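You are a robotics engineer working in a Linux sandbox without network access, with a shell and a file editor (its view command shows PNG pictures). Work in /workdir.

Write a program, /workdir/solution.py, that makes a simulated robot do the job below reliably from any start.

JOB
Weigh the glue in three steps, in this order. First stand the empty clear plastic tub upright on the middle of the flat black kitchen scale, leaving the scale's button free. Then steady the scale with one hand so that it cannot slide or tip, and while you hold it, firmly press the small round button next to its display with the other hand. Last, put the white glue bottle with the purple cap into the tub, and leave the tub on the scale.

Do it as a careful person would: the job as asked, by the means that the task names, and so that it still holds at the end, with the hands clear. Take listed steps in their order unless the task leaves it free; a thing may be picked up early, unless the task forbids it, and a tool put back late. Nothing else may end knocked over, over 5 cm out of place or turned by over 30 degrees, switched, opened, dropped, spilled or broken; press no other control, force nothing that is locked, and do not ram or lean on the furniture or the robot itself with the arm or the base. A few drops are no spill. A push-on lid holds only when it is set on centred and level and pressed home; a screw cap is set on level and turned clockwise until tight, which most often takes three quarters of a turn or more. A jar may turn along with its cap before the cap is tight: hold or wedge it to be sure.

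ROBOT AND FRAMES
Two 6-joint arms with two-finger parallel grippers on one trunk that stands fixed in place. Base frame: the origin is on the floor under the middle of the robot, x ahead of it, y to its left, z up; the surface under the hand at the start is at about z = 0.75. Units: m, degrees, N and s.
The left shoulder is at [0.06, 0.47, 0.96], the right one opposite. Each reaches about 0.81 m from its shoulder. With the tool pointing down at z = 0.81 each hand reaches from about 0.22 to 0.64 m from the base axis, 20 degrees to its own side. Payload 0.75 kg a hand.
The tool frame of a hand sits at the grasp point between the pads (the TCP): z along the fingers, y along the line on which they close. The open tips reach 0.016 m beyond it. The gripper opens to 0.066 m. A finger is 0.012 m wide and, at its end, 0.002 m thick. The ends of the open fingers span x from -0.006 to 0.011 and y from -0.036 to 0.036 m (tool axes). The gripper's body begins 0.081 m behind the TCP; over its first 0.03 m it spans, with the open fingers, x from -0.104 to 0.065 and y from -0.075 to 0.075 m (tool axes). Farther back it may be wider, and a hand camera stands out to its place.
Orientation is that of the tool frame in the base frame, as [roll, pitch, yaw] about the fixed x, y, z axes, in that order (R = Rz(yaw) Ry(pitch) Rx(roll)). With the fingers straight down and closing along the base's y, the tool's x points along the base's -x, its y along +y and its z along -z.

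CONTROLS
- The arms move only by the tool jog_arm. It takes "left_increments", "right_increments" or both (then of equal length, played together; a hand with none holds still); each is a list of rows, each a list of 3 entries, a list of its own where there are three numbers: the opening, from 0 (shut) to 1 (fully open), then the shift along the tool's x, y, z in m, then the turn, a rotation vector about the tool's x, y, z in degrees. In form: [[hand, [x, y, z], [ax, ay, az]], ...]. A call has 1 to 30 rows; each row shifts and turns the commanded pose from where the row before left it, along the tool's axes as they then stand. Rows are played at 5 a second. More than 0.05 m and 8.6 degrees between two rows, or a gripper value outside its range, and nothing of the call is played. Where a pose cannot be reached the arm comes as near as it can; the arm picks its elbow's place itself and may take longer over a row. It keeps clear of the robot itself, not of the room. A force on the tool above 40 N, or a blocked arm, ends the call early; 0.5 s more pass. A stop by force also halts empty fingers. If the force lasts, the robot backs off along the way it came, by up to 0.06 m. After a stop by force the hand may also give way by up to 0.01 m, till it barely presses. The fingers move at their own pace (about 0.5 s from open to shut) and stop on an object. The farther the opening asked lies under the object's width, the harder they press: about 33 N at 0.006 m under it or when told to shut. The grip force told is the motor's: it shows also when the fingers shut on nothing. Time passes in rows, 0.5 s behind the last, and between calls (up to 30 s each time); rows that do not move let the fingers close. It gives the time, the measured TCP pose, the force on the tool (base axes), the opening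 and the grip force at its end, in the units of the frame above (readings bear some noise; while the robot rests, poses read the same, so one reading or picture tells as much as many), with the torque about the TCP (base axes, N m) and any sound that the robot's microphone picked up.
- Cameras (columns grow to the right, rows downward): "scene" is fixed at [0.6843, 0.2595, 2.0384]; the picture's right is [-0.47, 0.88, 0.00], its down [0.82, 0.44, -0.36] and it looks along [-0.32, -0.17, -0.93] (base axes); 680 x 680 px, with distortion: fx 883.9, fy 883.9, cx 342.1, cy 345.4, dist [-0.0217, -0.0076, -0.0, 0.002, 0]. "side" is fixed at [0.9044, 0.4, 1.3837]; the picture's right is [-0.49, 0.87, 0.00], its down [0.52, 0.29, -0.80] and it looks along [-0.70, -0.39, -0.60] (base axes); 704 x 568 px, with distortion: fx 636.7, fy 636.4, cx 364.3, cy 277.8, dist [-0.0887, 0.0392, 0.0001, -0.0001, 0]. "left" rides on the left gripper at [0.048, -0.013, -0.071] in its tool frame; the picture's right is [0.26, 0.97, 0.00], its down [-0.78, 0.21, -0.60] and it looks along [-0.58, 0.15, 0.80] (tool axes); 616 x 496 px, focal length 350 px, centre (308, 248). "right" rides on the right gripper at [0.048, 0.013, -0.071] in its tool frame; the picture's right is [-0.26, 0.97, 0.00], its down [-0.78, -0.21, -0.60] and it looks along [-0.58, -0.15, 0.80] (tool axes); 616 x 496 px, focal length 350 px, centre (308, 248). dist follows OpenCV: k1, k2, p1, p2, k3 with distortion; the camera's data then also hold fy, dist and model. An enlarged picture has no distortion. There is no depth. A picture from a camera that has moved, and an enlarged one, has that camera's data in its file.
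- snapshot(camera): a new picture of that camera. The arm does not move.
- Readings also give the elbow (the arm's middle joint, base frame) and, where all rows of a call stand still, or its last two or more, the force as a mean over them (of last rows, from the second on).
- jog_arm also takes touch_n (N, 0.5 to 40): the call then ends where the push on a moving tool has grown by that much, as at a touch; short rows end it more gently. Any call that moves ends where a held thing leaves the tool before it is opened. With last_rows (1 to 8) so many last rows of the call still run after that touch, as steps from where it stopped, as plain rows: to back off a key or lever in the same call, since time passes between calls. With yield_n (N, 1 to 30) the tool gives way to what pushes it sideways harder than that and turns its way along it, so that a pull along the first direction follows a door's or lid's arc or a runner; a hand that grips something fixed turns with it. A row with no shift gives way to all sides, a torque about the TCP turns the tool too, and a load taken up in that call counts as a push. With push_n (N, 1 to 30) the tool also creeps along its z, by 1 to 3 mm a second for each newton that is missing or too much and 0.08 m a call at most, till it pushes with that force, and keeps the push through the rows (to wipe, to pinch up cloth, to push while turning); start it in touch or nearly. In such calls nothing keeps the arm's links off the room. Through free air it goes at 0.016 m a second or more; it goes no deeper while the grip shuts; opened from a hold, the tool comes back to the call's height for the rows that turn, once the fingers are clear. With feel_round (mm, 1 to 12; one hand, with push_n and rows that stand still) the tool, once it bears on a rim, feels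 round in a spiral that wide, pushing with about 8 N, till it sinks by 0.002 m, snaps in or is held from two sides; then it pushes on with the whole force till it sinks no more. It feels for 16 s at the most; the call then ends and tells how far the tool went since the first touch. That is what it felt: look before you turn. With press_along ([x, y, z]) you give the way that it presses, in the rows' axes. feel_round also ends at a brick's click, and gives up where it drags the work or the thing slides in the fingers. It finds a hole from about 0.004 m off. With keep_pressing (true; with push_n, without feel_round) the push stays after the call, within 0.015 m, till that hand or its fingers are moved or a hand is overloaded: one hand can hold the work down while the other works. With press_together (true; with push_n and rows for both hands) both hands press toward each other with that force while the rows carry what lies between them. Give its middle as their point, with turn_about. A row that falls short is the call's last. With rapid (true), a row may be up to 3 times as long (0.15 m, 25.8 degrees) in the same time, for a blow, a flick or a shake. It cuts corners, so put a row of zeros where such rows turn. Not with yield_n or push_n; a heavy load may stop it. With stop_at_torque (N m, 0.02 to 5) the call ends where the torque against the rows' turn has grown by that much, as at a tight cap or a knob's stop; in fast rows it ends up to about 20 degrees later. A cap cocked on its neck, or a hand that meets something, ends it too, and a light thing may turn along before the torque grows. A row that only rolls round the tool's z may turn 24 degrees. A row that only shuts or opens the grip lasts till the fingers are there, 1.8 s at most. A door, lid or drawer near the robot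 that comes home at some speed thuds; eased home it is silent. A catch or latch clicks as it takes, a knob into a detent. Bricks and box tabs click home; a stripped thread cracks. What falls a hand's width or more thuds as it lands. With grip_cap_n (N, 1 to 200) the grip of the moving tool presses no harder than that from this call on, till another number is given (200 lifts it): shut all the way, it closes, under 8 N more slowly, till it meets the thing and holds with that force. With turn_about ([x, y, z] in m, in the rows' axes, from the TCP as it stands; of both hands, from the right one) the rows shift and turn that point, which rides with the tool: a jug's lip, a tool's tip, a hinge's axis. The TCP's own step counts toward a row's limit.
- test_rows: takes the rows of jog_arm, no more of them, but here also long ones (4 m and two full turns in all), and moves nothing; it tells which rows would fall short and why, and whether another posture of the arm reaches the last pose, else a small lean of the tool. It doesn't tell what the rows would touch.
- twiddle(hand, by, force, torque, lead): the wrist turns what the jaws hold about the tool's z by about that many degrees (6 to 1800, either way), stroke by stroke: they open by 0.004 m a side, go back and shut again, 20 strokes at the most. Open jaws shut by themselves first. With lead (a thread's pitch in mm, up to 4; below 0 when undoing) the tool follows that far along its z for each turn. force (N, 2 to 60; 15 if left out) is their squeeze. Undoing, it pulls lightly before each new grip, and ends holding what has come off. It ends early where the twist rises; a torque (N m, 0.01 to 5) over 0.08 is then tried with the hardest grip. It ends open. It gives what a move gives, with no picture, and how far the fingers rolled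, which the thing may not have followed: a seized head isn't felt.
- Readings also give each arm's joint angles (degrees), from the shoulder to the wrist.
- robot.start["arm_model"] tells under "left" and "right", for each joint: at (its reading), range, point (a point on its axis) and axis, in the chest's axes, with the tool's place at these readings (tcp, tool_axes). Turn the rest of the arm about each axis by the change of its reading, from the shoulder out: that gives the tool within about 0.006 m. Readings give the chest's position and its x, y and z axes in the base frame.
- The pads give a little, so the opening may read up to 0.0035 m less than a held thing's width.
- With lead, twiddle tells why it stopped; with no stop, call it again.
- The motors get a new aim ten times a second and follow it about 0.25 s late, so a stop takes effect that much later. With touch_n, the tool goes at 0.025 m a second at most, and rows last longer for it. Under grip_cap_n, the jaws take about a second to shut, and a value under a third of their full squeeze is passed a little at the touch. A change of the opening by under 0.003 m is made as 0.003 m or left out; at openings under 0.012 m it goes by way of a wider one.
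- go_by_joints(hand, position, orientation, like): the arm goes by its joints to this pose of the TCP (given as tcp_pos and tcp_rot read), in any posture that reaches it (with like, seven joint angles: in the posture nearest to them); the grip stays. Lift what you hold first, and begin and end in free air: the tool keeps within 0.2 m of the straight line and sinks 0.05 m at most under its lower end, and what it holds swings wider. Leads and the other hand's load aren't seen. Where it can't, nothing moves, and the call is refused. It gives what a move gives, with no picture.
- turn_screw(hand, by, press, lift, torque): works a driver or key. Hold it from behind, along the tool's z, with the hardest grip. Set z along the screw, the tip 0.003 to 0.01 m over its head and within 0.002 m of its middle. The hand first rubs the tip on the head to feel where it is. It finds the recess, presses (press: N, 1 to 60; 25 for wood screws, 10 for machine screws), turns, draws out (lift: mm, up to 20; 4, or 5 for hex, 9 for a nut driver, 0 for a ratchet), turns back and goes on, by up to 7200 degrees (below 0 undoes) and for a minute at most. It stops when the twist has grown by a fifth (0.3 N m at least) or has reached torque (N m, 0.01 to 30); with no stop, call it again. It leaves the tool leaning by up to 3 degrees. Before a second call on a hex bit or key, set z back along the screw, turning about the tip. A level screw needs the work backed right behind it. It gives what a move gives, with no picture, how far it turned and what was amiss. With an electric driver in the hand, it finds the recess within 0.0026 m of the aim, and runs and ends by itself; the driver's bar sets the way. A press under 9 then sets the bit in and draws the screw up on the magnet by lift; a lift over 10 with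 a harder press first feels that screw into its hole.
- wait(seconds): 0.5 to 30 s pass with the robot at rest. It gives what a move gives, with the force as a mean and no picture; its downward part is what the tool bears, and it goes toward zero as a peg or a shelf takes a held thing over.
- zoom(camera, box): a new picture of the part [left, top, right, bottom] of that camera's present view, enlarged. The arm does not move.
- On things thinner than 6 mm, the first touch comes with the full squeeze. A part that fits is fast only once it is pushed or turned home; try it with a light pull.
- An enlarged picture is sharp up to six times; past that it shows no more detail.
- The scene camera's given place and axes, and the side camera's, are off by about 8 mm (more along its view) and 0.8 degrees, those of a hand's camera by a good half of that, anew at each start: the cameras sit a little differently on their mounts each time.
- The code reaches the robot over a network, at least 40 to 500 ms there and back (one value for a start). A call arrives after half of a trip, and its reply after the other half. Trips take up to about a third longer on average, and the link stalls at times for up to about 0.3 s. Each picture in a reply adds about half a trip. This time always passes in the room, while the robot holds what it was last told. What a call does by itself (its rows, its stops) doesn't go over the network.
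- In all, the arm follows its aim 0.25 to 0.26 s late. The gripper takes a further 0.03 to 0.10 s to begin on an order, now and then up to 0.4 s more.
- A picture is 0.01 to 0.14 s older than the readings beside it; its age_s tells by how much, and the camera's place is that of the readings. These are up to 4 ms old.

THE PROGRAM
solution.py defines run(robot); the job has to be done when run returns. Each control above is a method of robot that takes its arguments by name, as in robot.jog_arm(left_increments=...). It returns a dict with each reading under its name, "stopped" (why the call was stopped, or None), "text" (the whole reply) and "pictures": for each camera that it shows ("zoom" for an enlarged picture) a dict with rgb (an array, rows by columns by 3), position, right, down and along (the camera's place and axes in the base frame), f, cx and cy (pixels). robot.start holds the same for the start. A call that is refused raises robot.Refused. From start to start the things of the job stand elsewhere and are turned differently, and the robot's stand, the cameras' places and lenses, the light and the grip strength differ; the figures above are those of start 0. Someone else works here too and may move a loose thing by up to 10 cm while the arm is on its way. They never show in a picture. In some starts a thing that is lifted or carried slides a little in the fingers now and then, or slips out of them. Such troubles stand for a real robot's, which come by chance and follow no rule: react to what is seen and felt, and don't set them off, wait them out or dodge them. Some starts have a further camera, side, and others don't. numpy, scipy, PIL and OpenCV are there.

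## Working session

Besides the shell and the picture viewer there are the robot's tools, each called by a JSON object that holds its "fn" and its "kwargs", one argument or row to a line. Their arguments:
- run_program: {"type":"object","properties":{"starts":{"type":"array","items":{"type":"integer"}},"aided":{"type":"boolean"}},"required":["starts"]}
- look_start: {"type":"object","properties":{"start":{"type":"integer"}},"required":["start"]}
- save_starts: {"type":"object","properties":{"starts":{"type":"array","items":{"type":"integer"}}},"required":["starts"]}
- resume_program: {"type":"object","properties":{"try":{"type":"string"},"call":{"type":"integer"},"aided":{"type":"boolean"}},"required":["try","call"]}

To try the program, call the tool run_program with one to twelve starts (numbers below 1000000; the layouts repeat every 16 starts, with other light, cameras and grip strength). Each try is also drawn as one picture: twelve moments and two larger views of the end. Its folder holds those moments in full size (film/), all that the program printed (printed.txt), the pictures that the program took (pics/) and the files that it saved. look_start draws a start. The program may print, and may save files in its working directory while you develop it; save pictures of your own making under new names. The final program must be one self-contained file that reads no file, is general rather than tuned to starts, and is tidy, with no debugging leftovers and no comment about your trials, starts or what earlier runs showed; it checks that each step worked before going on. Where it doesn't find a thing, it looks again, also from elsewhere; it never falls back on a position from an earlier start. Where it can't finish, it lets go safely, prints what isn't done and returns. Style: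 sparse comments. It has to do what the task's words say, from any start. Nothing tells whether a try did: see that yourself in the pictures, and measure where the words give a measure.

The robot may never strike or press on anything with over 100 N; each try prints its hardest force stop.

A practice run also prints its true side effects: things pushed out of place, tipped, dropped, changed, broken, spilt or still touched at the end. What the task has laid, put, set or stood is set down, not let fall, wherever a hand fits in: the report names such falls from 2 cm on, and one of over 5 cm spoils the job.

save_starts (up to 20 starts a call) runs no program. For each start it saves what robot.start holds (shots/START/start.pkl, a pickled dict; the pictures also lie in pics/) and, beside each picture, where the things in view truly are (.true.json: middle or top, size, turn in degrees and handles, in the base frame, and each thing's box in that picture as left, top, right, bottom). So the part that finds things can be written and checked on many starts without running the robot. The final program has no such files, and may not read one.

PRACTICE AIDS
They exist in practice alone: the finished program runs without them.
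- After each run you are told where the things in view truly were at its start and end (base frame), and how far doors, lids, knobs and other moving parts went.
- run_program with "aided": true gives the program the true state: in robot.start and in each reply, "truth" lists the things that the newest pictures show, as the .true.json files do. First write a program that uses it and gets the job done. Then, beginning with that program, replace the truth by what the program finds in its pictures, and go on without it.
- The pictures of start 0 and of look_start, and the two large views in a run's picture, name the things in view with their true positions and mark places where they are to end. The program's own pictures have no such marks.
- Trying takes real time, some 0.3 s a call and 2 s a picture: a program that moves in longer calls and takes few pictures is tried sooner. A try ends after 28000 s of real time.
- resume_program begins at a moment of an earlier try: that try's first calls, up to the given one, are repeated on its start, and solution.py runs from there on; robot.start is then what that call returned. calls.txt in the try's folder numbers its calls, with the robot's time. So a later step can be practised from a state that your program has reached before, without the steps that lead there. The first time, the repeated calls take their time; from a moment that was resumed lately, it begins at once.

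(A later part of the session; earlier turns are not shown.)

```bash
cd /workdir; ls; cat build.sh; wc -l src/*.py
```

```text
__pycache__
build.sh
core0.py
devlog.py
exp1.py
exp2.py
exp3.py
exp4.py
exp_drop.py
exp_resume.py
exp_slide.py
fing.pkl
geo.py
k1.pkl
k1.py
k2.pkl
k2.py
k3.py
k4.py
k5.py
k6.py
k7.py
k8.py
ld.py
lib.py
m0.png
m1.png
m2.png
mont.py
pics
plot.py
runs
shape.pkl
shots
sl2.py
slides.py
solution.py
src
src_v1
src_v2
src_v3
start0
t1.py
t10.py
t11.py
t12.py
t13.py
t14.py
t15.py
t16.py
t17.py
t18.py
t19.py
t2.py
t3.py
t4.py
t5.py
t6.py
t7.py
t8.py
t9.py
t_fing.py
t_fing2.py
tr.py
vl.py
#!/bin/bash
# build.sh exp.py  -> solution.py = src + devlog + exp
cd /workdir; cat src/[a-z]_*.py devlog.py "$@" > solution.py; python -m py_compile solution.py && echo built
   87 src/a_base.py
  197 src/b_view.py
  136 src/c_things.py
   56 src/d_camera.py
  158 src/e_arm.py
  146 src/f_rig.py
  143 src/g_plan.py
  127 src/h_bench.py
  345 src/i_job.py
 1395 total
```

```bash
cd /workdir; cat src/i_job.py
```

```text
# ---------------------------------------------------------------- the job

SWING_FORCE = 8


class Load:
    """How a thing is taken, and where it is to stand in its base's frame."""

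    def __init__(self, thing, grips, seats, clearance, base=None, landmarks=None, leeway=None):
        self.thing, self.grips, self.seats, self.clearance = thing, grips, seats, clearance
        self.base, self.landmarks, self.leeway = base, landmarks, leeway


TUB_LOAD = Load(TUB, tub_grips, [standing(*PAN, yaw) for yaw in (0, 180)], clearance=0.06,
                base=SCALE, landmarks=np.vstack([DISPLAY, SCALE_RIM[::4]]), leeway=0.005)
BOTTLE_LOAD = Load(BOTTLE, bottle_grips, [standing(0, 0, TUB_FLOOR, yaw) for yaw in range(0, 360, 15)], clearance=0.1,
                   base=TUB, landmarks=TUB.points[::9], leeway=0.011)


class Job:
    def __init__(self, robot):
        self.rig = Rig(robot)
        self.bench = Bench(self.rig)
        self.arms, self.places = self.rig.arms, self.bench.places
        self.oriented = self.tared = self.just_set_aside = False
        self.placed, self.whim = set(), 0.0

    def travel(self, arm, goal, within=0.03):
        arm.go(*detour(arm, goal, self.bench.obstacles(arm)), within=within)

    def view_from_hand(self, arm, points, screens=(), side=0):
        self.travel(arm, vantage(arm.hand, points, self.bench.obstacles(arm) + list(screens), self.whim, screens, side))

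    def withdraw(self):
        """Bring both arms to rest; whatever is still held is set down first."""
        for arm in sorted(self.arms.values(), key=lambda a: -a.pose.p[2]):
            for _ in range(3):
                try:
                    if arm.holds:
                        self.set_down(arm, 1.0)
                    if arm.pose.p[2] < 0.93:
                        arm.go(backed(arm.pose, 0.05), step=0.02)
                    if np.linalg.norm(arm.pose.p - arm.rest.p) > 0.05:
                        self.travel(arm, arm.rest)
                    arm.set_grip(1.0)
                    break
                except Trouble as trouble:
                    print(f"While withdrawing: {trouble}.")

    # ---- finding things

    def check_cameras(self):
        first = {hand: (self.rig.robot.start["pictures"][hand], arm.opening) for hand, arm in self.arms.items()}
        self.withdraw()
        for hand, arm in self.arms.items():
            arm.mount = calibrate_mount(hand, [first[hand], (self.rig.picture(hand), arm.opening)])

    def survey(self):
        """Find all three things, with the fixed cameras or else from the hands."""
        missing = THINGS
        for camera in self.rig.fixed:
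            missing = missing and self.bench.scan(camera, missing)
        for hand, y in (("right", -0.25), ("left", 0.25), ("right", 0.0), ("left", 0.0), ("right", -0.45), ("left", 0.45)):
            if missing:
                self.view_from_hand(self.arms[hand], rounded(0.25, 0.25, 0.1, TABLE + 0.05, (0.4, y), 2))
                missing = self.bench.scan(hand, missing)
                self.withdraw()
        if missing:
            raise Trouble(f"the {missing[0].name} is not to be seen")

    def get_bearings(self):
        """Bring all cameras and both arms into one frame, by what each makes of the scale."""
        def fixed_sightings():
            sightings = {camera: self.bench.look(camera, SCALE, self.places[SCALE], 0.05, rise=0.02) for camera in self.rig.fixed}
            return {camera: sighting.pose for camera, sighting in sightings.items() if sighting.merit > SURE}

        before, looks = fixed_sightings(), []
        for side in (-30, 30):
            for arm in self.arms.values():
                self.view_from_hand(arm, self.places[SCALE].at(SCALE_RIM[::4]), side=side)
            looks += [self.bench.first_sight(arm) for arm in self.arms.values()]
        self.withdraw()
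        after = fixed_sightings()
        if before and not any(np.linalg.norm(after[camera].p - before[camera].p) < 0.01 for camera in before if camera in after):
            raise Trouble("the scale was moved")
        self.places[SCALE], offsets = joint_offsets(looks, self.places[SCALE].yaw)
        for hand, arm in self.arms.items():
            arm.offsets = offsets[hand]
        for camera, pose in after.items():
            self.rig.fixed[camera] = self.places[SCALE] @ upright(pose).inv()
        self.oriented = True

    # ---- picking and placing

    def seats(self, load):
        return [self.places.get(load.base, Pose()) @ seat for seat in load.seats]

    def best_seat(self, arm, load, tool, opening):
        """The cost and number of the easiest seat for a load in whose frame the tool lies like this."""
        obstacles = self.bench.obstacles(arm, but=load.thing)
        return min((effort(arm.hand, [seat @ tool, seat.moved(UP * load.clearance) @ tool], opening * FULL, obstacles), k)
                   for k, seat in enumerate(self.seats(load)))

    def plan(self, load):
        """The cost of the easiest way to move a load, and its hand, grip and seat."""
        place, picks = self.places[load.thing], []
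        lifted = upright(place).moved(UP * (SCALE_TOP + load.clearance))
        for arm in self.arms.values():
            obstacles = self.bench.obstacles(arm, but=load.thing)
            for grip in load.grips(place):
                tool = place @ grip.taken
                if tool.R[2, 2] < -0.45:
                    poses = [tool, backed(tool, 0.035), backed(tool, 0.1), lifted @ grip.carried]
                    cost = effort(arm.hand, poses, grip.opening * FULL, obstacles, give=0.015 * fallen(place))
                    picks.append((cost + grip.cost + self.whim * DICE.random(), arm, grip))
        best = (AWKWARD, None, None, None)
        for cost, arm, grip in sorted(picks, key=lambda pick: pick[0])[:40]:
            if cost < best[0]:
                seat_cost, k = self.best_seat(arm, load, grip.carried, grip.opening)
                best = cheapest([best, (cost + seat_cost, arm, grip, self.seats(load)[k])])
        if best[1] is None:
            raise Trouble(f"the {load.thing.name} is out of reach")
        note('plan', best[0], best[1].hand, best[2].taken.p, hand_angles((place @ best[2].taken).R), hand_angles((best[3] @ best[2].carried).R))  # DEV
        return best

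    def pick(self, arm, thing, grip):
        place, tool = self.places[thing], grip.taken
        arm.set_grip(grip.opening)
        self.travel(arm, backed(place @ tool, 0.1), 0.015)
        place = self.bench.locate(arm, thing, place, tool.p, 0.03, tip=2)
        arm.go(backed(place @ tool, 0.045), step=0.02, within=0.005)
        place = self.bench.locate(arm, thing, place, tool.p, 0.012)
        arm.go(place @ tool, step=0.012, limit=0.014)
        place = self.bench.locate(arm, thing, place, tool.p, 0.012, slack=0.004)
        if np.linalg.norm(place.at(tool.p) - arm.pose.p) > 0.003:
            arm.go(place @ tool, step=0.01, within=0.003, limit=0.014)
        self.places[thing], arm.held = place, arm.pose.inv() @ place
        self.placed.discard(thing)
        if grip.carried is not tool:
            self.swing_upright(arm, place, grip)
        arm.set_grip(0.0)
        if not arm.holds:
            raise Trouble(f"the fingers missed the {thing.name}")

    def swing_upright(self, arm, place, grip):
        """Hold the fallen bottle's collar lightly, and raise it over the edge of the foot."""
        arm.set_grip(0.0, force=SWING_FORCE)
        tool, neck, edge = arm.pose, place.at(NECK), place.p - 0.018 * UP
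        swing = unit(np.cross(place.R[:, 2], UP)) * place.lean
        roll = rotvec((upright(place) @ grip.carried).R @ tool.R.T)
        arm.held = grip.carried.inv()
        arm.go(*(tool.turned(roll * share, neck).moved(place.turned(swing * share, edge).at(NECK) - neck)
                 for share in np.linspace(0.1, 1, 10)), step=0.012)

    def carry(self, arm, thing, goal, within):
        arm.go(goal @ arm.held.inv(), step=0.025, within=within, pivot=arm.held.p)
        self.places[thing] = arm.pose @ arm.held
        if not arm.holds:
            raise Trouble(f"the {thing.name} slipped out")

    def lift(self, arm, thing, level):
        place = upright(arm.pose @ arm.held)
        if place.p[2] < level - 0.008:
            self.carry(arm, thing, place.moved(UP * (level - place.p[2])), within=0.008)

    def carry_over(self, arm, thing, goal, level):
        """Bring the load over the goal with its foot at this level, along the free middle of the bench."""
        self.lift(arm, thing, level)
        way = [(standing(*goal.p[:2], level, goal.yaw), 0.008)]
        poses = glide(arm.hand, arm.pose, way[0][0] @ arm.held.inv(), 0.01, 2, arm.held.p)
        half = poses[len(poses) // 2] @ arm.held
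        if np.linalg.norm((half.p - goal.p)[:2]) > 0.05:
            way.insert(0, (standing(np.clip(half.p[0], 0.32, 0.37), half.p[1], level, half.yaw), 0.02))
        for place, within in way:
            if arm.has_slid():
                raise Trouble(f"the {thing.name} slid in the fingers")
            self.carry(arm, thing, place, within=within)

    def deliver(self, arm, load, opening, level):
        """Bring the load just over its seat, as the other hand's camera sees it."""
        thing, base, miss = load.thing, load.base, np.ones(3)
        for leeway in np.linspace(1, 2, 8) * load.leeway:
            if np.linalg.norm(miss[:2]) > 0.025:
                cost, k = self.best_seat(arm, load, arm.held.inv(), opening)
                if cost > AWKWARD:
                    raise Trouble(f"the {base.name} is out of reach")
                self.carry_over(arm, thing, self.seats(load)[k], level)
            else:
                self.carry(arm, thing, self.seats(load)[k].moved(0.024 * UP), within=0.004)
            self.bench.watch(arm, thing, base)
            if base is TUB and not self.tub_stands():
                raise Trouble("the tub was moved")
            miss = self.places[thing].p - self.seats(load)[k].p
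            note('over seat', miss, self.places[thing].lean)  # DEV
            if np.linalg.norm(miss[:2]) < leeway and miss[2] < 0.036 and self.places[thing].lean < 5:
                return
        raise Trouble(f"the {thing.name} will not hang over its place")

    def set_down(self, arm, opening):
        arm.land()
        place = arm.pose @ arm.held
        if not arm.holds:
            raise Trouble("the load slipped out")
        arm.set_grip(opening)
        arm.go(backed(arm.pose, 0.06), step=0.02)
        return place

    def transfer(self, load, arm, grip, seat):
        thing, goals = load.thing, [seat, seat.moved(UP * load.clearance)]
        screens = [block for goal in goals for block in hand_blocks(arm.hand, goal @ grip.carried, 0.01) + thing.blocks(goal)]
        points = np.vstack([self.places[load.base].at(load.landmarks), goals[1].at(thing.points[::24] * 1.3)])
        self.view_from_hand(self.rig.other(arm), points, screens)
        self.pick(arm, thing, grip)
        origin, grasp = upright(self.places[thing]), arm.pose.p
        try:
            self.deliver(arm, load, grip.opening, goals[1].p[2])
        except Trouble:
            if arm.holds and np.linalg.norm((arm.pose.p - grasp)[:2]) > 0.025:
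                self.carry_over(arm, thing, self.bench.free_spot(thing, origin), goals[1].p[2] + 0.06 * arm.has_slid())
            raise
        self.places[thing] = upright(self.set_down(arm, grip.opening))
        note('set down, height', self.places[thing].p[2] - seat.p[2])  # DEV
        self.placed.add(thing)

    def set_aside(self):
        """Stand the bottle on a free part of the table, turned handily for the nearer arm."""
        place = self.places[BOTTLE]
        spot = self.bench.free_spot(BOTTLE, place).p
        outward = azimuth(spot - SHOULDER["left" if spot[1] > 0 else "right"])
        seats = [standing(*spot, outward + end + askew) for end in (0, 180) for askew in range(-45, 46, 15)]
        clearance = 0.1 if np.linalg.norm((place.p - self.places[TUB].p)[:2]) < 0.12 else 0.01
        _, arm, grip, seat = self.plan(Load(BOTTLE, bottle_grips, seats, clearance))
        self.pick(arm, BOTTLE, grip)
        self.carry_over(arm, BOTTLE, seat, TABLE + SCALE_TOP + clearance)
        self.carry(arm, BOTTLE, seat.moved(0.025 * UP), within=0.03)
        self.set_down(arm, 1.0)
        self.just_set_aside = True

    def put_tub(self):
        _, *way = self.plan(TUB_LOAD)
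        self.transfer(TUB_LOAD, *way)

    def put_bottle(self):
        """A bottle that offers no good grip is first turned and moved to where it does."""
        tried, self.just_set_aside = self.just_set_aside, False
        cost, *way = self.plan(BOTTLE_LOAD)
        if cost < HANDY or tried:
            self.transfer(BOTTLE_LOAD, *way)
        else:
            self.set_aside()

    # ---- the button

    def bear_on(self, arm, spot, axes, force, **options):
        scale = self.places[SCALE]
        arm.set_grip(0.0)
        self.travel(arm, backed(tip_on(scale.at(spot), axes), 0.06), 0.008)
        scale = self.bench.locate(arm, SCALE, scale, spot, 0.025)
        arm.go(tip_on(scale.at(spot + 0.022 * UP), axes), step=0.015, within=0.003)
        scale = self.bench.locate(arm, SCALE, scale, spot, 0.012)
        arm.go(tip_on(scale.at(spot + 0.011 * UP), axes), step=0.008, within=0.002)
        arm.go(tip_on(scale.at(spot + 0.004 * UP), axes), step=0.004)
        arm.push(bearing(arm.hand, arm.pose), force, 12, **options)
        miss = arm.pose.p - tip_on(scale.at(spot), axes).p
        note('bear', arm.hand, miss)  # DEV
        if abs(miss[2]) > 0.008 or np.linalg.norm(miss) > 0.015:
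            raise Trouble(f"the {arm.hand} hand does not bear on the scale")

    def tare(self):
        obstacles = [block for thing in (TUB, BOTTLE) for block in thing.blocks(self.places[thing])]
        holder, hold, presser, press = press_poses(self.places[SCALE], obstacles, self.whim)
        holder, presser = self.arms[holder], self.arms[presser]
        try:
            self.bear_on(holder, HOLD, hold.R, 12, keep_pressing=True)
            self.bear_on(presser, BUTTON, press.R, 14)
            if "click" not in self.rig.readings["text"]:
                raise Trouble("the button did not click")
            if holder.read("contact_force")[2] < 4:
                raise Trouble("the scale was not held")
            note('holder', np.array(holder.read("contact_force")))  # DEV
            self.tared = True
        finally:
            for arm in (presser, holder):
                if arm.pose.p[2] < TABLE + 0.08:
                    clear = arm.pose.moved(-0.025 * bearing(arm.hand, arm.pose))
                    arm.go(clear, backed(clear, 0.05), step=0.02)

    # ---- the order of things

    def tub_stands(self):
        tub = self.places[SCALE].inv() @ self.places[TUB]
        note('tub on scale', tub.p, tub.yaw)  # DEV
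        centred = np.linalg.norm((tub.p - PAN)[:2]) < (0.025 if self.tared else 0.012)
        return TUB in self.placed and centred and abs(wrap(tub.yaw, 180)) < 15

    def bottle_stands(self):
        bottle = self.places[TUB].inv() @ self.places[BOTTLE]
        note('bottle in tub', bottle.p, bottle.lean)  # DEV
        return BOTTLE in self.placed and (abs(bottle.p[:2]) < [0.07, 0.04]).all() and bottle.lean < 10

    def steps_left(self):
        steps = [("the tub is not on the middle of the scale", self.put_tub),
                 ("the button has not been pressed", self.tare),
                 ("the glue bottle has not been stood in the tub", self.put_bottle)]
        if not self.oriented:
            return [("the scale has not been found", self.get_bearings), *steps]
        if not self.tub_stands():
            self.tared = False
        elif not self.tared:
            steps = steps[1:]
        elif not self.bottle_stands():
            steps = steps[2:]
        else:
            return []
        bottle = self.places[BOTTLE]
        if fallen(bottle):
            return [("the glue bottle has fallen over", self.set_aside), *steps]
        if not self.tared and self.bench.support(BOTTLE, bottle.p) > TABLE:
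            return [("the glue bottle is in the way", self.set_aside), *steps]
        return steps

    def work(self):
        """Look, take the first step that is left, and look again; returns what is not done."""
        self.check_cameras()
        left = self.steps_left()
        for spare in range(24, -1, -1):
            try:
                self.survey()
                left = self.steps_left()
                if not left or not spare or self.whim > 12:
                    break
                left[0][1]()
                self.whim = 0.0
            except Trouble as trouble:
                print(f"Looking again, as {trouble}.")
                note('TROUBLE', trouble)  # DEV
                self.whim += 1.5
            self.withdraw()
        return [lack for lack, _ in left]


def run(robot):
    robot = Spy(robot)  # DEV
    lacks = Job(robot).work()
    print(f"Not done: {'; '.join(lacks)}." if lacks else "Done.")
```

```bash
cd /workdir; cat src/a_base.py src/b_view.py src/c_things.py
```

```text
"""Weigh the glue: tub onto the scale, hold the scale and press its button, glue bottle into the tub."""
import copy
import functools
import itertools

import cv2
import numpy as np
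from scipy import fft
from scipy.optimize import least_squares
from scipy.spatial.transform import Rotation

UP = np.array([0.0, 0.0, 1.0])
TABLE = 0.75
SIDE = {"left": 1, "right": -1}


class Trouble(Exception):
    """Something went wrong that looking again and starting the step afresh may mend."""


def unit(v):
    v = np.asarray(v, float)
    return v / np.maximum(np.linalg.norm(v, axis=-1, keepdims=True), 1e-12)


def wrap(angle, period=360.0):
    return (angle + period / 2) % period - period / 2


def heading(degrees):
    return np.array([np.cos(np.radians(degrees)), np.sin(np.radians(degrees)), 0.0])


def azimuth(v):
    return np.degrees(np.arctan2(v[1], v[0]))


def turn(rotvec):
    return Rotation.from_rotvec(rotvec, degrees=True).as_matrix()


def rotvec(matrix):
    return Rotation.from_matrix(matrix).as_rotvec(degrees=True)


class Pose:
    def __init__(self, p=(0.0, 0.0, 0.0), R=None):
        self.p = np.array(p, float)
        self.R = np.eye(3) if R is None else np.array(R, float)

    def __matmul__(self, other):
        return Pose(self.at(other.p), self.R @ other.R)

    def at(self, points):
        return np.asarray(points, float) @ self.R.T + self.p

    def inv(self):
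        return Pose(-self.R.T @ self.p, self.R.T)

    def moved(self, shift):
        return Pose(self.p + shift, self.R)

    def turned(self, rv, about):
        Q = turn(rv)
        return Pose(about + Q @ (self.p - about), Q @ self.R)

    @property
    def yaw(self):
        return azimuth(self.R[:, 0])

    @property
    def lean(self):
        return np.degrees(np.arccos(np.clip(self.R[2, 2], -1, 1)))


def standing(x, y, z, yaw):
    return Pose([x, y, z], turn(UP * yaw))


def upright(pose):
    return standing(*pose.p, pose.yaw)


def fallen(pose):
    return pose.lean > 25


# ---------------------------------------------------------------- pictures

def sample(image, uv):
    flat = np.asarray(uv, np.float32).reshape(-1, 2)
    padded = np.pad(flat, ((0, -len(flat) % 512), (0, 0))).reshape(-1, 512, 2)
    values = cv2.remap(image, padded, None, cv2.INTER_LINEAR, borderMode=cv2.BORDER_REPLICATE)
    return values.reshape(-1, *image.shape[2:])[:len(flat)].reshape(*uv.shape[:-1], *image.shape[2:])


class View:
    def __init__(self, picture):
        self.rgb = picture["rgb"]
        axes = np.array([picture["right"], picture["down"], picture["along"]], float).T
        self.pose = Pose(picture["position"], Rotation.from_matrix(axes).as_matrix())
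        self.f = np.array([picture["f"], picture.get("fy") or picture["f"]])
        self.centre = np.array([picture["cx"], picture["cy"]]) - 0.5
        self.dist = picture.get("dist")
        self.pivot, self.play = self.pose.p, 0.01
        self.smooth = cv2.GaussianBlur(self.rgb.astype(np.float32), (0, 0), 0.8)
        self.clear = np.pad(np.ones(np.array(self.rgb.shape[:2]) - 4, np.float32), 2)

    def project(self, points):
        c = (np.asarray(points, float) - self.pose.p) @ self.pose.R
        x, y = (np.clip(c[..., k] / np.maximum(c[..., 2], 1e-3), -40, 40) for k in (0, 1))
        if self.dist is not None:
            k1, k2, p1, p2, k3 = self.dist
            r2 = np.minimum(x * x + y * y, 1.0)
            gain = 1 + r2 * (k1 + r2 * (k2 + r2 * k3))
            x, y = (x * gain + 2 * p1 * x * y + p2 * (r2 + 2 * x * x),
                    y * gain + p1 * (r2 + 2 * y * y) + 2 * p2 * x * y)
        return np.stack([x, y], -1) * self.f + self.centre

    def on_plane(self, uv, z):
        n = (np.asarray(uv, float) - self.centre) / self.f
        if self.dist is not None:
            n = cv2.undistortPoints(n.reshape(1, 1, 2), np.eye(3), np.array(self.dist, float)).ravel()
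        ray = self.pose.R @ np.r_[n, 1.0]
        return self.pose.p + ray * (z - self.pose.p[2]) / min(ray[2], -1e-3)

    def sees(self, uv):
        return sample(self.clear, uv) > 0.99

    def hide(self, points, margin):
        if ((points - self.pose.p) @ self.pose.R[:, 2]).max() < 0.01:
            return
        mask = np.zeros(self.clear.shape, np.uint8)
        hull = cv2.convexHull(np.round(self.project(points)).astype(np.int32))
        cv2.fillConvexPoly(mask, hull, 1)
        cv2.polylines(mask, [hull], True, 1, 2 * margin + 1)
        self.clear = self.clear * (mask == 0)


# An edge is a row: point (3), tangent (3), colour weights (3). The weights give the contrast of
# the tangent's left side against its right, seen in the picture; all zero means any contrast.
LIGHT, BLUE, GREY, PURPLE, ANY = (0.33, 0.33, 0.33), (-0.3, 0, 1.0), (-1.3, 0, 1.3), (0, -1.0, 1.0), (0, 0, 0)


def line(a, b, count, colour):
    a, b = np.array(a, float), np.array(b, float)
    t = (np.arange(count)[:, None] + 0.5) / count
    return np.hstack([a + t * (b - a), np.tile(np.r_[unit(b - a), colour], (count, 1))])


def loop(corners, spacing, colour, eye=None):
    """Edges round a closed polygon, evenly spaced (as seen from the eye, if given)."""
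    sides = np.roll(corners, -1, axis=0) - corners
    lengths = np.linalg.norm(sides if eye is None else np.cross(sides, unit(corners - eye)), axis=1)
    way = np.r_[0, np.cumsum(lengths)]
    stops = np.arange(spacing / 2, way[-1], spacing)
    k = np.searchsorted(way, stops) - 1
    points = corners[k] + sides[k] * ((stops - way[k]) / lengths[k])[:, None]
    return np.hstack([points, unit(sides[k]), np.tile(colour, (len(k), 1))])


def rounded(length, width, radius, z, centre=(0, 0), steps=8):
    points = []
    for quarter, (sx, sy) in enumerate([(1, 1), (-1, 1), (-1, -1), (1, -1)]):
        middle = np.array([centre[0] + sx * (length / 2 - radius), centre[1] + sy * (width / 2 - radius), z])
        points += [middle + radius * heading(a) for a in 90 * (quarter + np.linspace(0, 1, steps))]
    return np.array(points)


def oval(length, width, z, power=2.0):
    c = np.array([heading(a)[:2] for a in range(0, 360, 10)])
    return np.c_[np.sign(c) * abs(c) ** (2 / power) * [length / 2, width / 2], np.full(len(c), z)]


def silhouette(view, pose, solid, spacing, colour, behind=()):
    """Edges along a convex solid's outline, less those that lie over the solids in `behind`."""
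    def hull(points):
        uv = view.project(pose.at(points)).astype(np.float32)
        order = cv2.convexHull(uv, clockwise=True, returnPoints=False).ravel()
        return order, uv[order]

    edges = loop(solid[hull(solid)[0]], spacing, colour, pose.inv().at(view.pose.p))
    for other in behind:
        shape = hull(other)[1]
        outward = unit(np.roll(shape, -1, axis=0) - shape)[:, ::-1] * [-1, 1]
        offsets = view.project(pose.at(edges[:, :3]))[:, None] - shape
        edges = edges[(offsets * outward).sum(2).max(1) > 0]
    return edges


def trace(view, pose, edges):
    uv = view.project(pose.at(edges[:, :3]))
    tangent = unit(view.project(pose.at(edges[:, :3] + 1e-4 * edges[:, 3:6])) - uv)
    return uv, tangent[:, ::-1] * [1, -1]


def probe(view, uv, normal, colour, reach, breadth):
    """Offset along the normal, and strength, of the likeliest edge near each point; lines under the breadth don't count."""
    wide = int(2 * breadth)
    steps = 0.5 * np.arange(-int(2 * reach) - wide - 2, int(2 * reach) + wide + 3)
    spots = uv[:, None] + steps[None, :, None] * normal[:, None]
    along = normal[:, None, ::-1] * [1, -1]
    profile = sum(sample(view.smooth, spots + k * along) for k in (-2, 0, 2)) / 3

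    def contrast(half):
        change = (np.roll(profile, -half, 1) - np.roll(profile, half, 1)) / (profile.mean(1, keepdims=True) + 6)
        signed = np.einsum("nsc,nc->ns", change, colour)
        return np.maximum(np.where(colour.any(1)[:, None], signed, np.linalg.norm(change, axis=2) * 0.6), 0)

    sharp, inner = contrast(3) * view.sees(spots), slice(wide + 1, -wide - 1)
    left, middle, right = (np.roll(sharp, k, 1)[:, inner] for k in (1, 0, -1))
    strength, steps = np.minimum(middle, contrast(wide)[:, inner]), steps[inner]
    merit = (middle >= left) * (middle > right) * strength / (strength + 0.25) * np.exp(-0.5 * (steps / reach) ** 2)
    pick = np.arange(len(uv)), merit.argmax(1)
    bend = np.minimum(left + right - 2 * middle, -1e-6)[pick]
    offset = steps[pick[1]] + np.clip(0.25 * (left - right)[pick] / bend, -0.5, 0.5)
    return offset, strength[pick] * (merit[pick] > 0)


def align(view, model, place, spread, reaches):
    """Fit the pose place(x) to the picture's edges; x has a normal prior with this spread.

    Returns x, the share of the visible edges that were found, and the share that was visible."""
    spread = np.array(spread, float)
    x = np.zeros(len(spread))
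    for reach in (*reaches, 0):
        pose = place(x * spread)
        edges = model(view, pose)
        uv, normal = trace(view, pose, edges)
        seen = view.sees(uv)
        if seen.sum() < 12:
            return x * spread, 0.0, 0.0
        edges, uv, normal = edges[seen], uv[seen], normal[seen]
        offset, strength = probe(view, uv, normal, edges[:, 6:], reach or 2 * reaches[-1], 2.5 * reaches[-1])
        trust = np.clip((strength - 0.04) / 0.1, 0, 1)
        if not reach:
            return x * spread, float(np.mean(trust * np.exp(-(offset / reaches[-1]) ** 2))), float(seen.mean())
        moved = [view.project(place((x + step) * spread).at(edges[:, :3])) for step in 1e-3 * np.eye(len(x))]
        slope = np.einsum("knc,nc->nk", np.array(moved) - uv, normal) / 1e-3
        step = np.zeros(len(x))
        for width in (1.0, 0.6, 0.35, 0.35):
            weight = trust / (1 + ((offset - slope @ step) / (width * reach)) ** 2) ** 2 / (0.6 * reach) ** 2
            weighted = slope.T * weight
            step = np.linalg.solve(weighted @ slope + np.eye(len(x)), weighted @ offset - x)
        x = x + step


def overhead_matches(view, z, edges, period, middle, span, count):
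    """Best places (x, y, yaw) for flat edges in the picture, rectified onto the plane at height z."""
    cell = 0.002
    xs, ys = (middle[k] + np.arange(-span[k] - 0.15, span[k] + 0.15, cell) for k in (0, 1))
    uv = view.project(np.dstack([*np.meshgrid(xs, ys), np.full((len(ys), len(xs)), z)]))
    flat = np.log(cv2.GaussianBlur(sample(view.smooth, uv), (0, 0), 0.8) + 6)
    seen = cv2.erode(view.sees(uv).astype(np.uint8), np.ones((5, 5)))
    size = [fft.next_fast_len(n) for n in seen.shape]
    layers = []
    for colour in np.unique(edges[:, 6:], axis=0):
        gy, gx = np.gradient(flat @ colour.astype(np.float32))
        slope = np.dstack([gx, gy]) * (seen / np.sqrt(gx * gx + gy * gy + 0.05 ** 2))[..., None]
        slope = cv2.GaussianBlur(slope.astype(np.float32), (0, 0), 1.0)
        layers.append((fft.fft2(slope[..., 0] + 1j * slope[..., 1], size), edges[(edges[:, 6:] == colour).all(1)]))
    best, best_yaw = np.full(seen.shape, -np.inf), np.zeros(seen.shape)
    for yaw in np.arange(0, period, 4.0):
        spin, total = np.exp(1j * np.radians(yaw)), 0
        for spectrum, part in layers:
            at = (part[:, 0] + 1j * part[:, 1]) * spin / cell
            stencil = np.zeros(size, np.complex64)
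            np.add.at(stencil, (np.round(at.imag).astype(int), np.round(at.real).astype(int)),
                      1j * spin * (part[:, 3] + 1j * part[:, 4]))
            total = total + spectrum * np.conj(fft.fft2(stencil))
        score = fft.ifft2(total).real[:len(ys), :len(xs)]
        best_yaw[score > best] = yaw
        best = np.maximum(best, score)
    best[abs(ys - middle[1]) > span[1]] = -np.inf
    best[:, abs(xs - middle[0]) > span[0]] = -np.inf
    found = []
    for _ in range(count):
        row, column = np.unravel_index(best.argmax(), best.shape)
        if best[row, column] > 0:
            found.append(standing(xs[column], ys[row], 0, best_yaw[row, column]))
        best[max(row - 6, 0):row + 7, max(column - 6, 0):column + 7] = -np.inf
    return found


# ---------------------------------------------------------------- the things (origin: middle of the foot)

SCALE_TOP = 0.018
PAN = np.array([0.0, 0.018, SCALE_TOP])
BUTTON = np.array([0.055, -0.086, SCALE_TOP + 0.003])
HOLD = np.array([-0.064, -0.085, SCALE_TOP])
DISPLAY = rounded(0.060, 0.0243, 0.0001, SCALE_TOP, (0, -0.0868), 2)
SCALE_RIM = rounded(0.169, 0.22, 0.018, SCALE_TOP)
SCALE_MARKS = np.vstack([
    loop(DISPLAY, 0.002, LIGHT),
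    line(BUTTON + [0.0038, 0.0045, 0], BUTTON + [-0.0038, 0.0045, 0], 4, LIGHT),
    line(BUTTON + [-0.001, 0.002, 0], BUTTON + [-0.001, -0.0045, 0], 3, LIGHT),
    line(BUTTON + [0.001, -0.0045, 0], BUTTON + [0.001, 0.002, 0], 3, LIGHT)])
SCALE_EDGES = loop(SCALE_RIM, 0.006, GREY)

TUB_HEIGHT, TUB_FLOOR = 0.07, 0.003
TUB_RIM = rounded(0.19, 0.13, 0.0262, 0.069)
TUB_LIP = np.vstack([TUB_RIM, TUB_RIM - [0, 0, 0.0013]])
TUB_WALL = np.vstack([rounded(0.1824, 0.1224, 0.0224, 0.0677), rounded(0.172, 0.112, 0.0222, 0.004),
                      rounded(0.160, 0.100, 0.016, 0.0)])

BOTTLE_BODY = np.vstack([oval(0.0616, 0.0376, 0.0, 2.6), oval(0.066, 0.0424, 0.004, 2.6), oval(0.066, 0.0424, 0.0945, 2.6),
                         oval(0.0608, 0.0384, 0.102, 2.6), oval(0.020, 0.020, 0.133)])
COLLAR = np.vstack([oval(0.0292, 0.0292, 0.133), oval(0.0292, 0.0292, 0.148)])
NOZZLE = np.vstack([oval(0.016, 0.016, 0.148), oval(0.0065, 0.0065, 0.175)])
CAP, NECK = 0.146 * UP, 0.14 * UP


def scale_edges(view, pose):
    eye = pose.inv().at(view.pose.p)
    far = np.einsum("nc,nc->n", np.cross(SCALE_EDGES[:, 3:6], UP), eye - SCALE_EDGES[:, :3]) < 0
    return np.vstack([SCALE_MARKS, SCALE_EDGES[far]])


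def tub_edges(view, pose):
    return np.vstack([silhouette(view, pose, TUB_LIP, 0.005, BLUE, [TUB_WALL]),
                      silhouette(view, pose, TUB_WALL, 0.005, BLUE, [TUB_LIP])])


def bottle_edges(view, pose):
    in_front = [BOTTLE_BODY] if pose.inv().at(view.pose.p)[2] < COLLAR[0, 2] else []
    return np.vstack([silhouette(view, pose, BOTTLE_BODY, 0.003, ANY, [COLLAR, NOZZLE]),
                      silhouette(view, pose, COLLAR, 0.002, PURPLE, [NOZZLE, *in_front]),
                      silhouette(view, pose, NOZZLE, 0.002, PURPLE, [COLLAR, *in_front])])


def cap_spots(view):
    r, g, b = np.moveaxis(np.log(view.smooth + 6), 2, 0)
    mask = ((b - g > 0.28) & (b - r > -0.12) & (r - g > 0.1) & (view.clear > 0)).astype(np.uint8)
    _, _, stats, centres = cv2.connectedComponentsWithStats(cv2.morphologyEx(mask, cv2.MORPH_OPEN, np.ones((3, 3))))
    return sorted(zip(stats[1:, cv2.CC_STAT_AREA], centres[1:]), key=lambda spot: -spot[0])


def scale_guesses(view, near, span):
    edges = np.vstack([SCALE_MARKS, SCALE_EDGES])
    return [g.moved(UP * near[2]) for g in overhead_matches(view, near[2] + SCALE_TOP, edges, 360, near, span, 3)]


def tub_guesses(view, near, span):
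    edges = loop(TUB_RIM, 0.004, BLUE)
    return [g.moved(UP * near[2]) for g in overhead_matches(view, near[2] + TUB_HEIGHT, edges, 180, near, span, 4)]


def bottle_guesses(view, near, span):
    """Upright, leaning and lying poses that put the cap on a purple spot."""
    attitudes = [turn(UP * yaw) for yaw in range(0, 180, 30)]
    attitudes += [turn(UP * yaw) @ turn([lean, 0, 0]) for lean in (90, 55) for yaw in range(0, 360, 15)]
    guesses = []
    for (area, uv), axes in itertools.product(cap_spots(view)[:4], attitudes):
        cap = view.on_plane(uv, near[2] - ((BOTTLE.points - CAP) @ axes[2]).min())
        size = np.sqrt(area) * np.linalg.norm(cap - view.pose.p) / view.f[0]
        guess = Pose(cap - axes @ CAP, axes)
        if 0.015 < size < 0.05 and (abs(guess.at(BOTTLE.middle) - near)[:2] < span).all():
            guesses.append(guess)
    return guesses


class Thing:
    def __init__(self, name, edges, guesses, solids, tolerance=0.0006, **shape):
        self.name, self.edges, self.guesses, self.solids = name, edges, guesses, solids
        self.tolerance, self.shape = tolerance, shape
        self.points = np.vstack(solids)
        self.middle = UP * self.points[:, 2].max() / 2

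    def blocks(self, pose):
        return [Block(solid.min(0), solid.max(0), pose, **self.shape) for solid in self.solids]

    def bounds(self, pose, margin):
        points = pose.at(self.points)
        return points + np.sign(points - pose.at(self.middle)) * margin

    def foot(self, pose):
        points = pose.at(self.points)
        lowest = points[:, 2].min()
        return np.r_[points[points[:, 2] < lowest + 0.003].mean(0)[:2], lowest]

    def fit(self, view, guess, slack=0.012, tip=0.01, rise=0.008, spin=12.0):
        """Refine a guess that may be off by `slack` sideways, `rise` in height, `tip` in lean and `spin` in yaw."""
        middle, tip = guess.at(self.middle), 8.0 if fallen(guess) else tip

        def place(x):
            return guess.turned(x[3:6], middle).moved(x[:3]).turned([x[6], x[7], 0], view.pivot)

        pixels = view.f[0] / np.linalg.norm(middle - view.pose.p)
        reaches = np.clip(pixels * np.geomspace(slack, self.tolerance, 8), 1.5, 40)
        x, found, seen = align(view, self.edges, place, [slack, slack, rise, tip, tip, spin, view.play, view.play], reaches)
        return Sighting(place(x), found, seen)

    def match(self, view, guess, **freedom):
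        """Like fit, but it starts again round about when the outline has caught on other edges."""
        best = self.fit(view, guess, **freedom)
        for angle in range(0, 360, 45):
            if best.found < 0.88:
                best = best_of([best, self.fit(view, guess.moved(0.012 * heading(angle)), **{**freedom, "slack": 0.006})])
        return best

    def search(self, view, near, span, **freedom):
        return best_of(self.fit(view, guess, **freedom) for guess in self.guesses(view, near, np.ones(2) * span))


class Sighting:
    def __init__(self, pose, found, seen):
        self.pose, self.found, self.seen = pose, found, seen
        self.merit = found * min(seen / 0.4, 1.0) ** 0.4


def best_of(sightings):
    return max(sightings, key=lambda sighting: sighting.merit, default=Sighting(Pose(), 0.0, 0.0))


SCALE = Thing("scale", scale_edges, scale_guesses, [np.vstack([SCALE_RIM, SCALE_RIM * [1, 1, 0]])], radius=0.018)
TUB = Thing("tub", tub_edges, tub_guesses, [np.vstack([TUB_LIP, TUB_WALL])], radius=0.026, wall=0.008)
BOTTLE = Thing("glue bottle", bottle_edges, bottle_guesses, [BOTTLE_BODY, np.vstack([COLLAR, NOZZLE])], 0.0009, radius=0.014)
THINGS = [SCALE, TUB, BOTTLE]
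```

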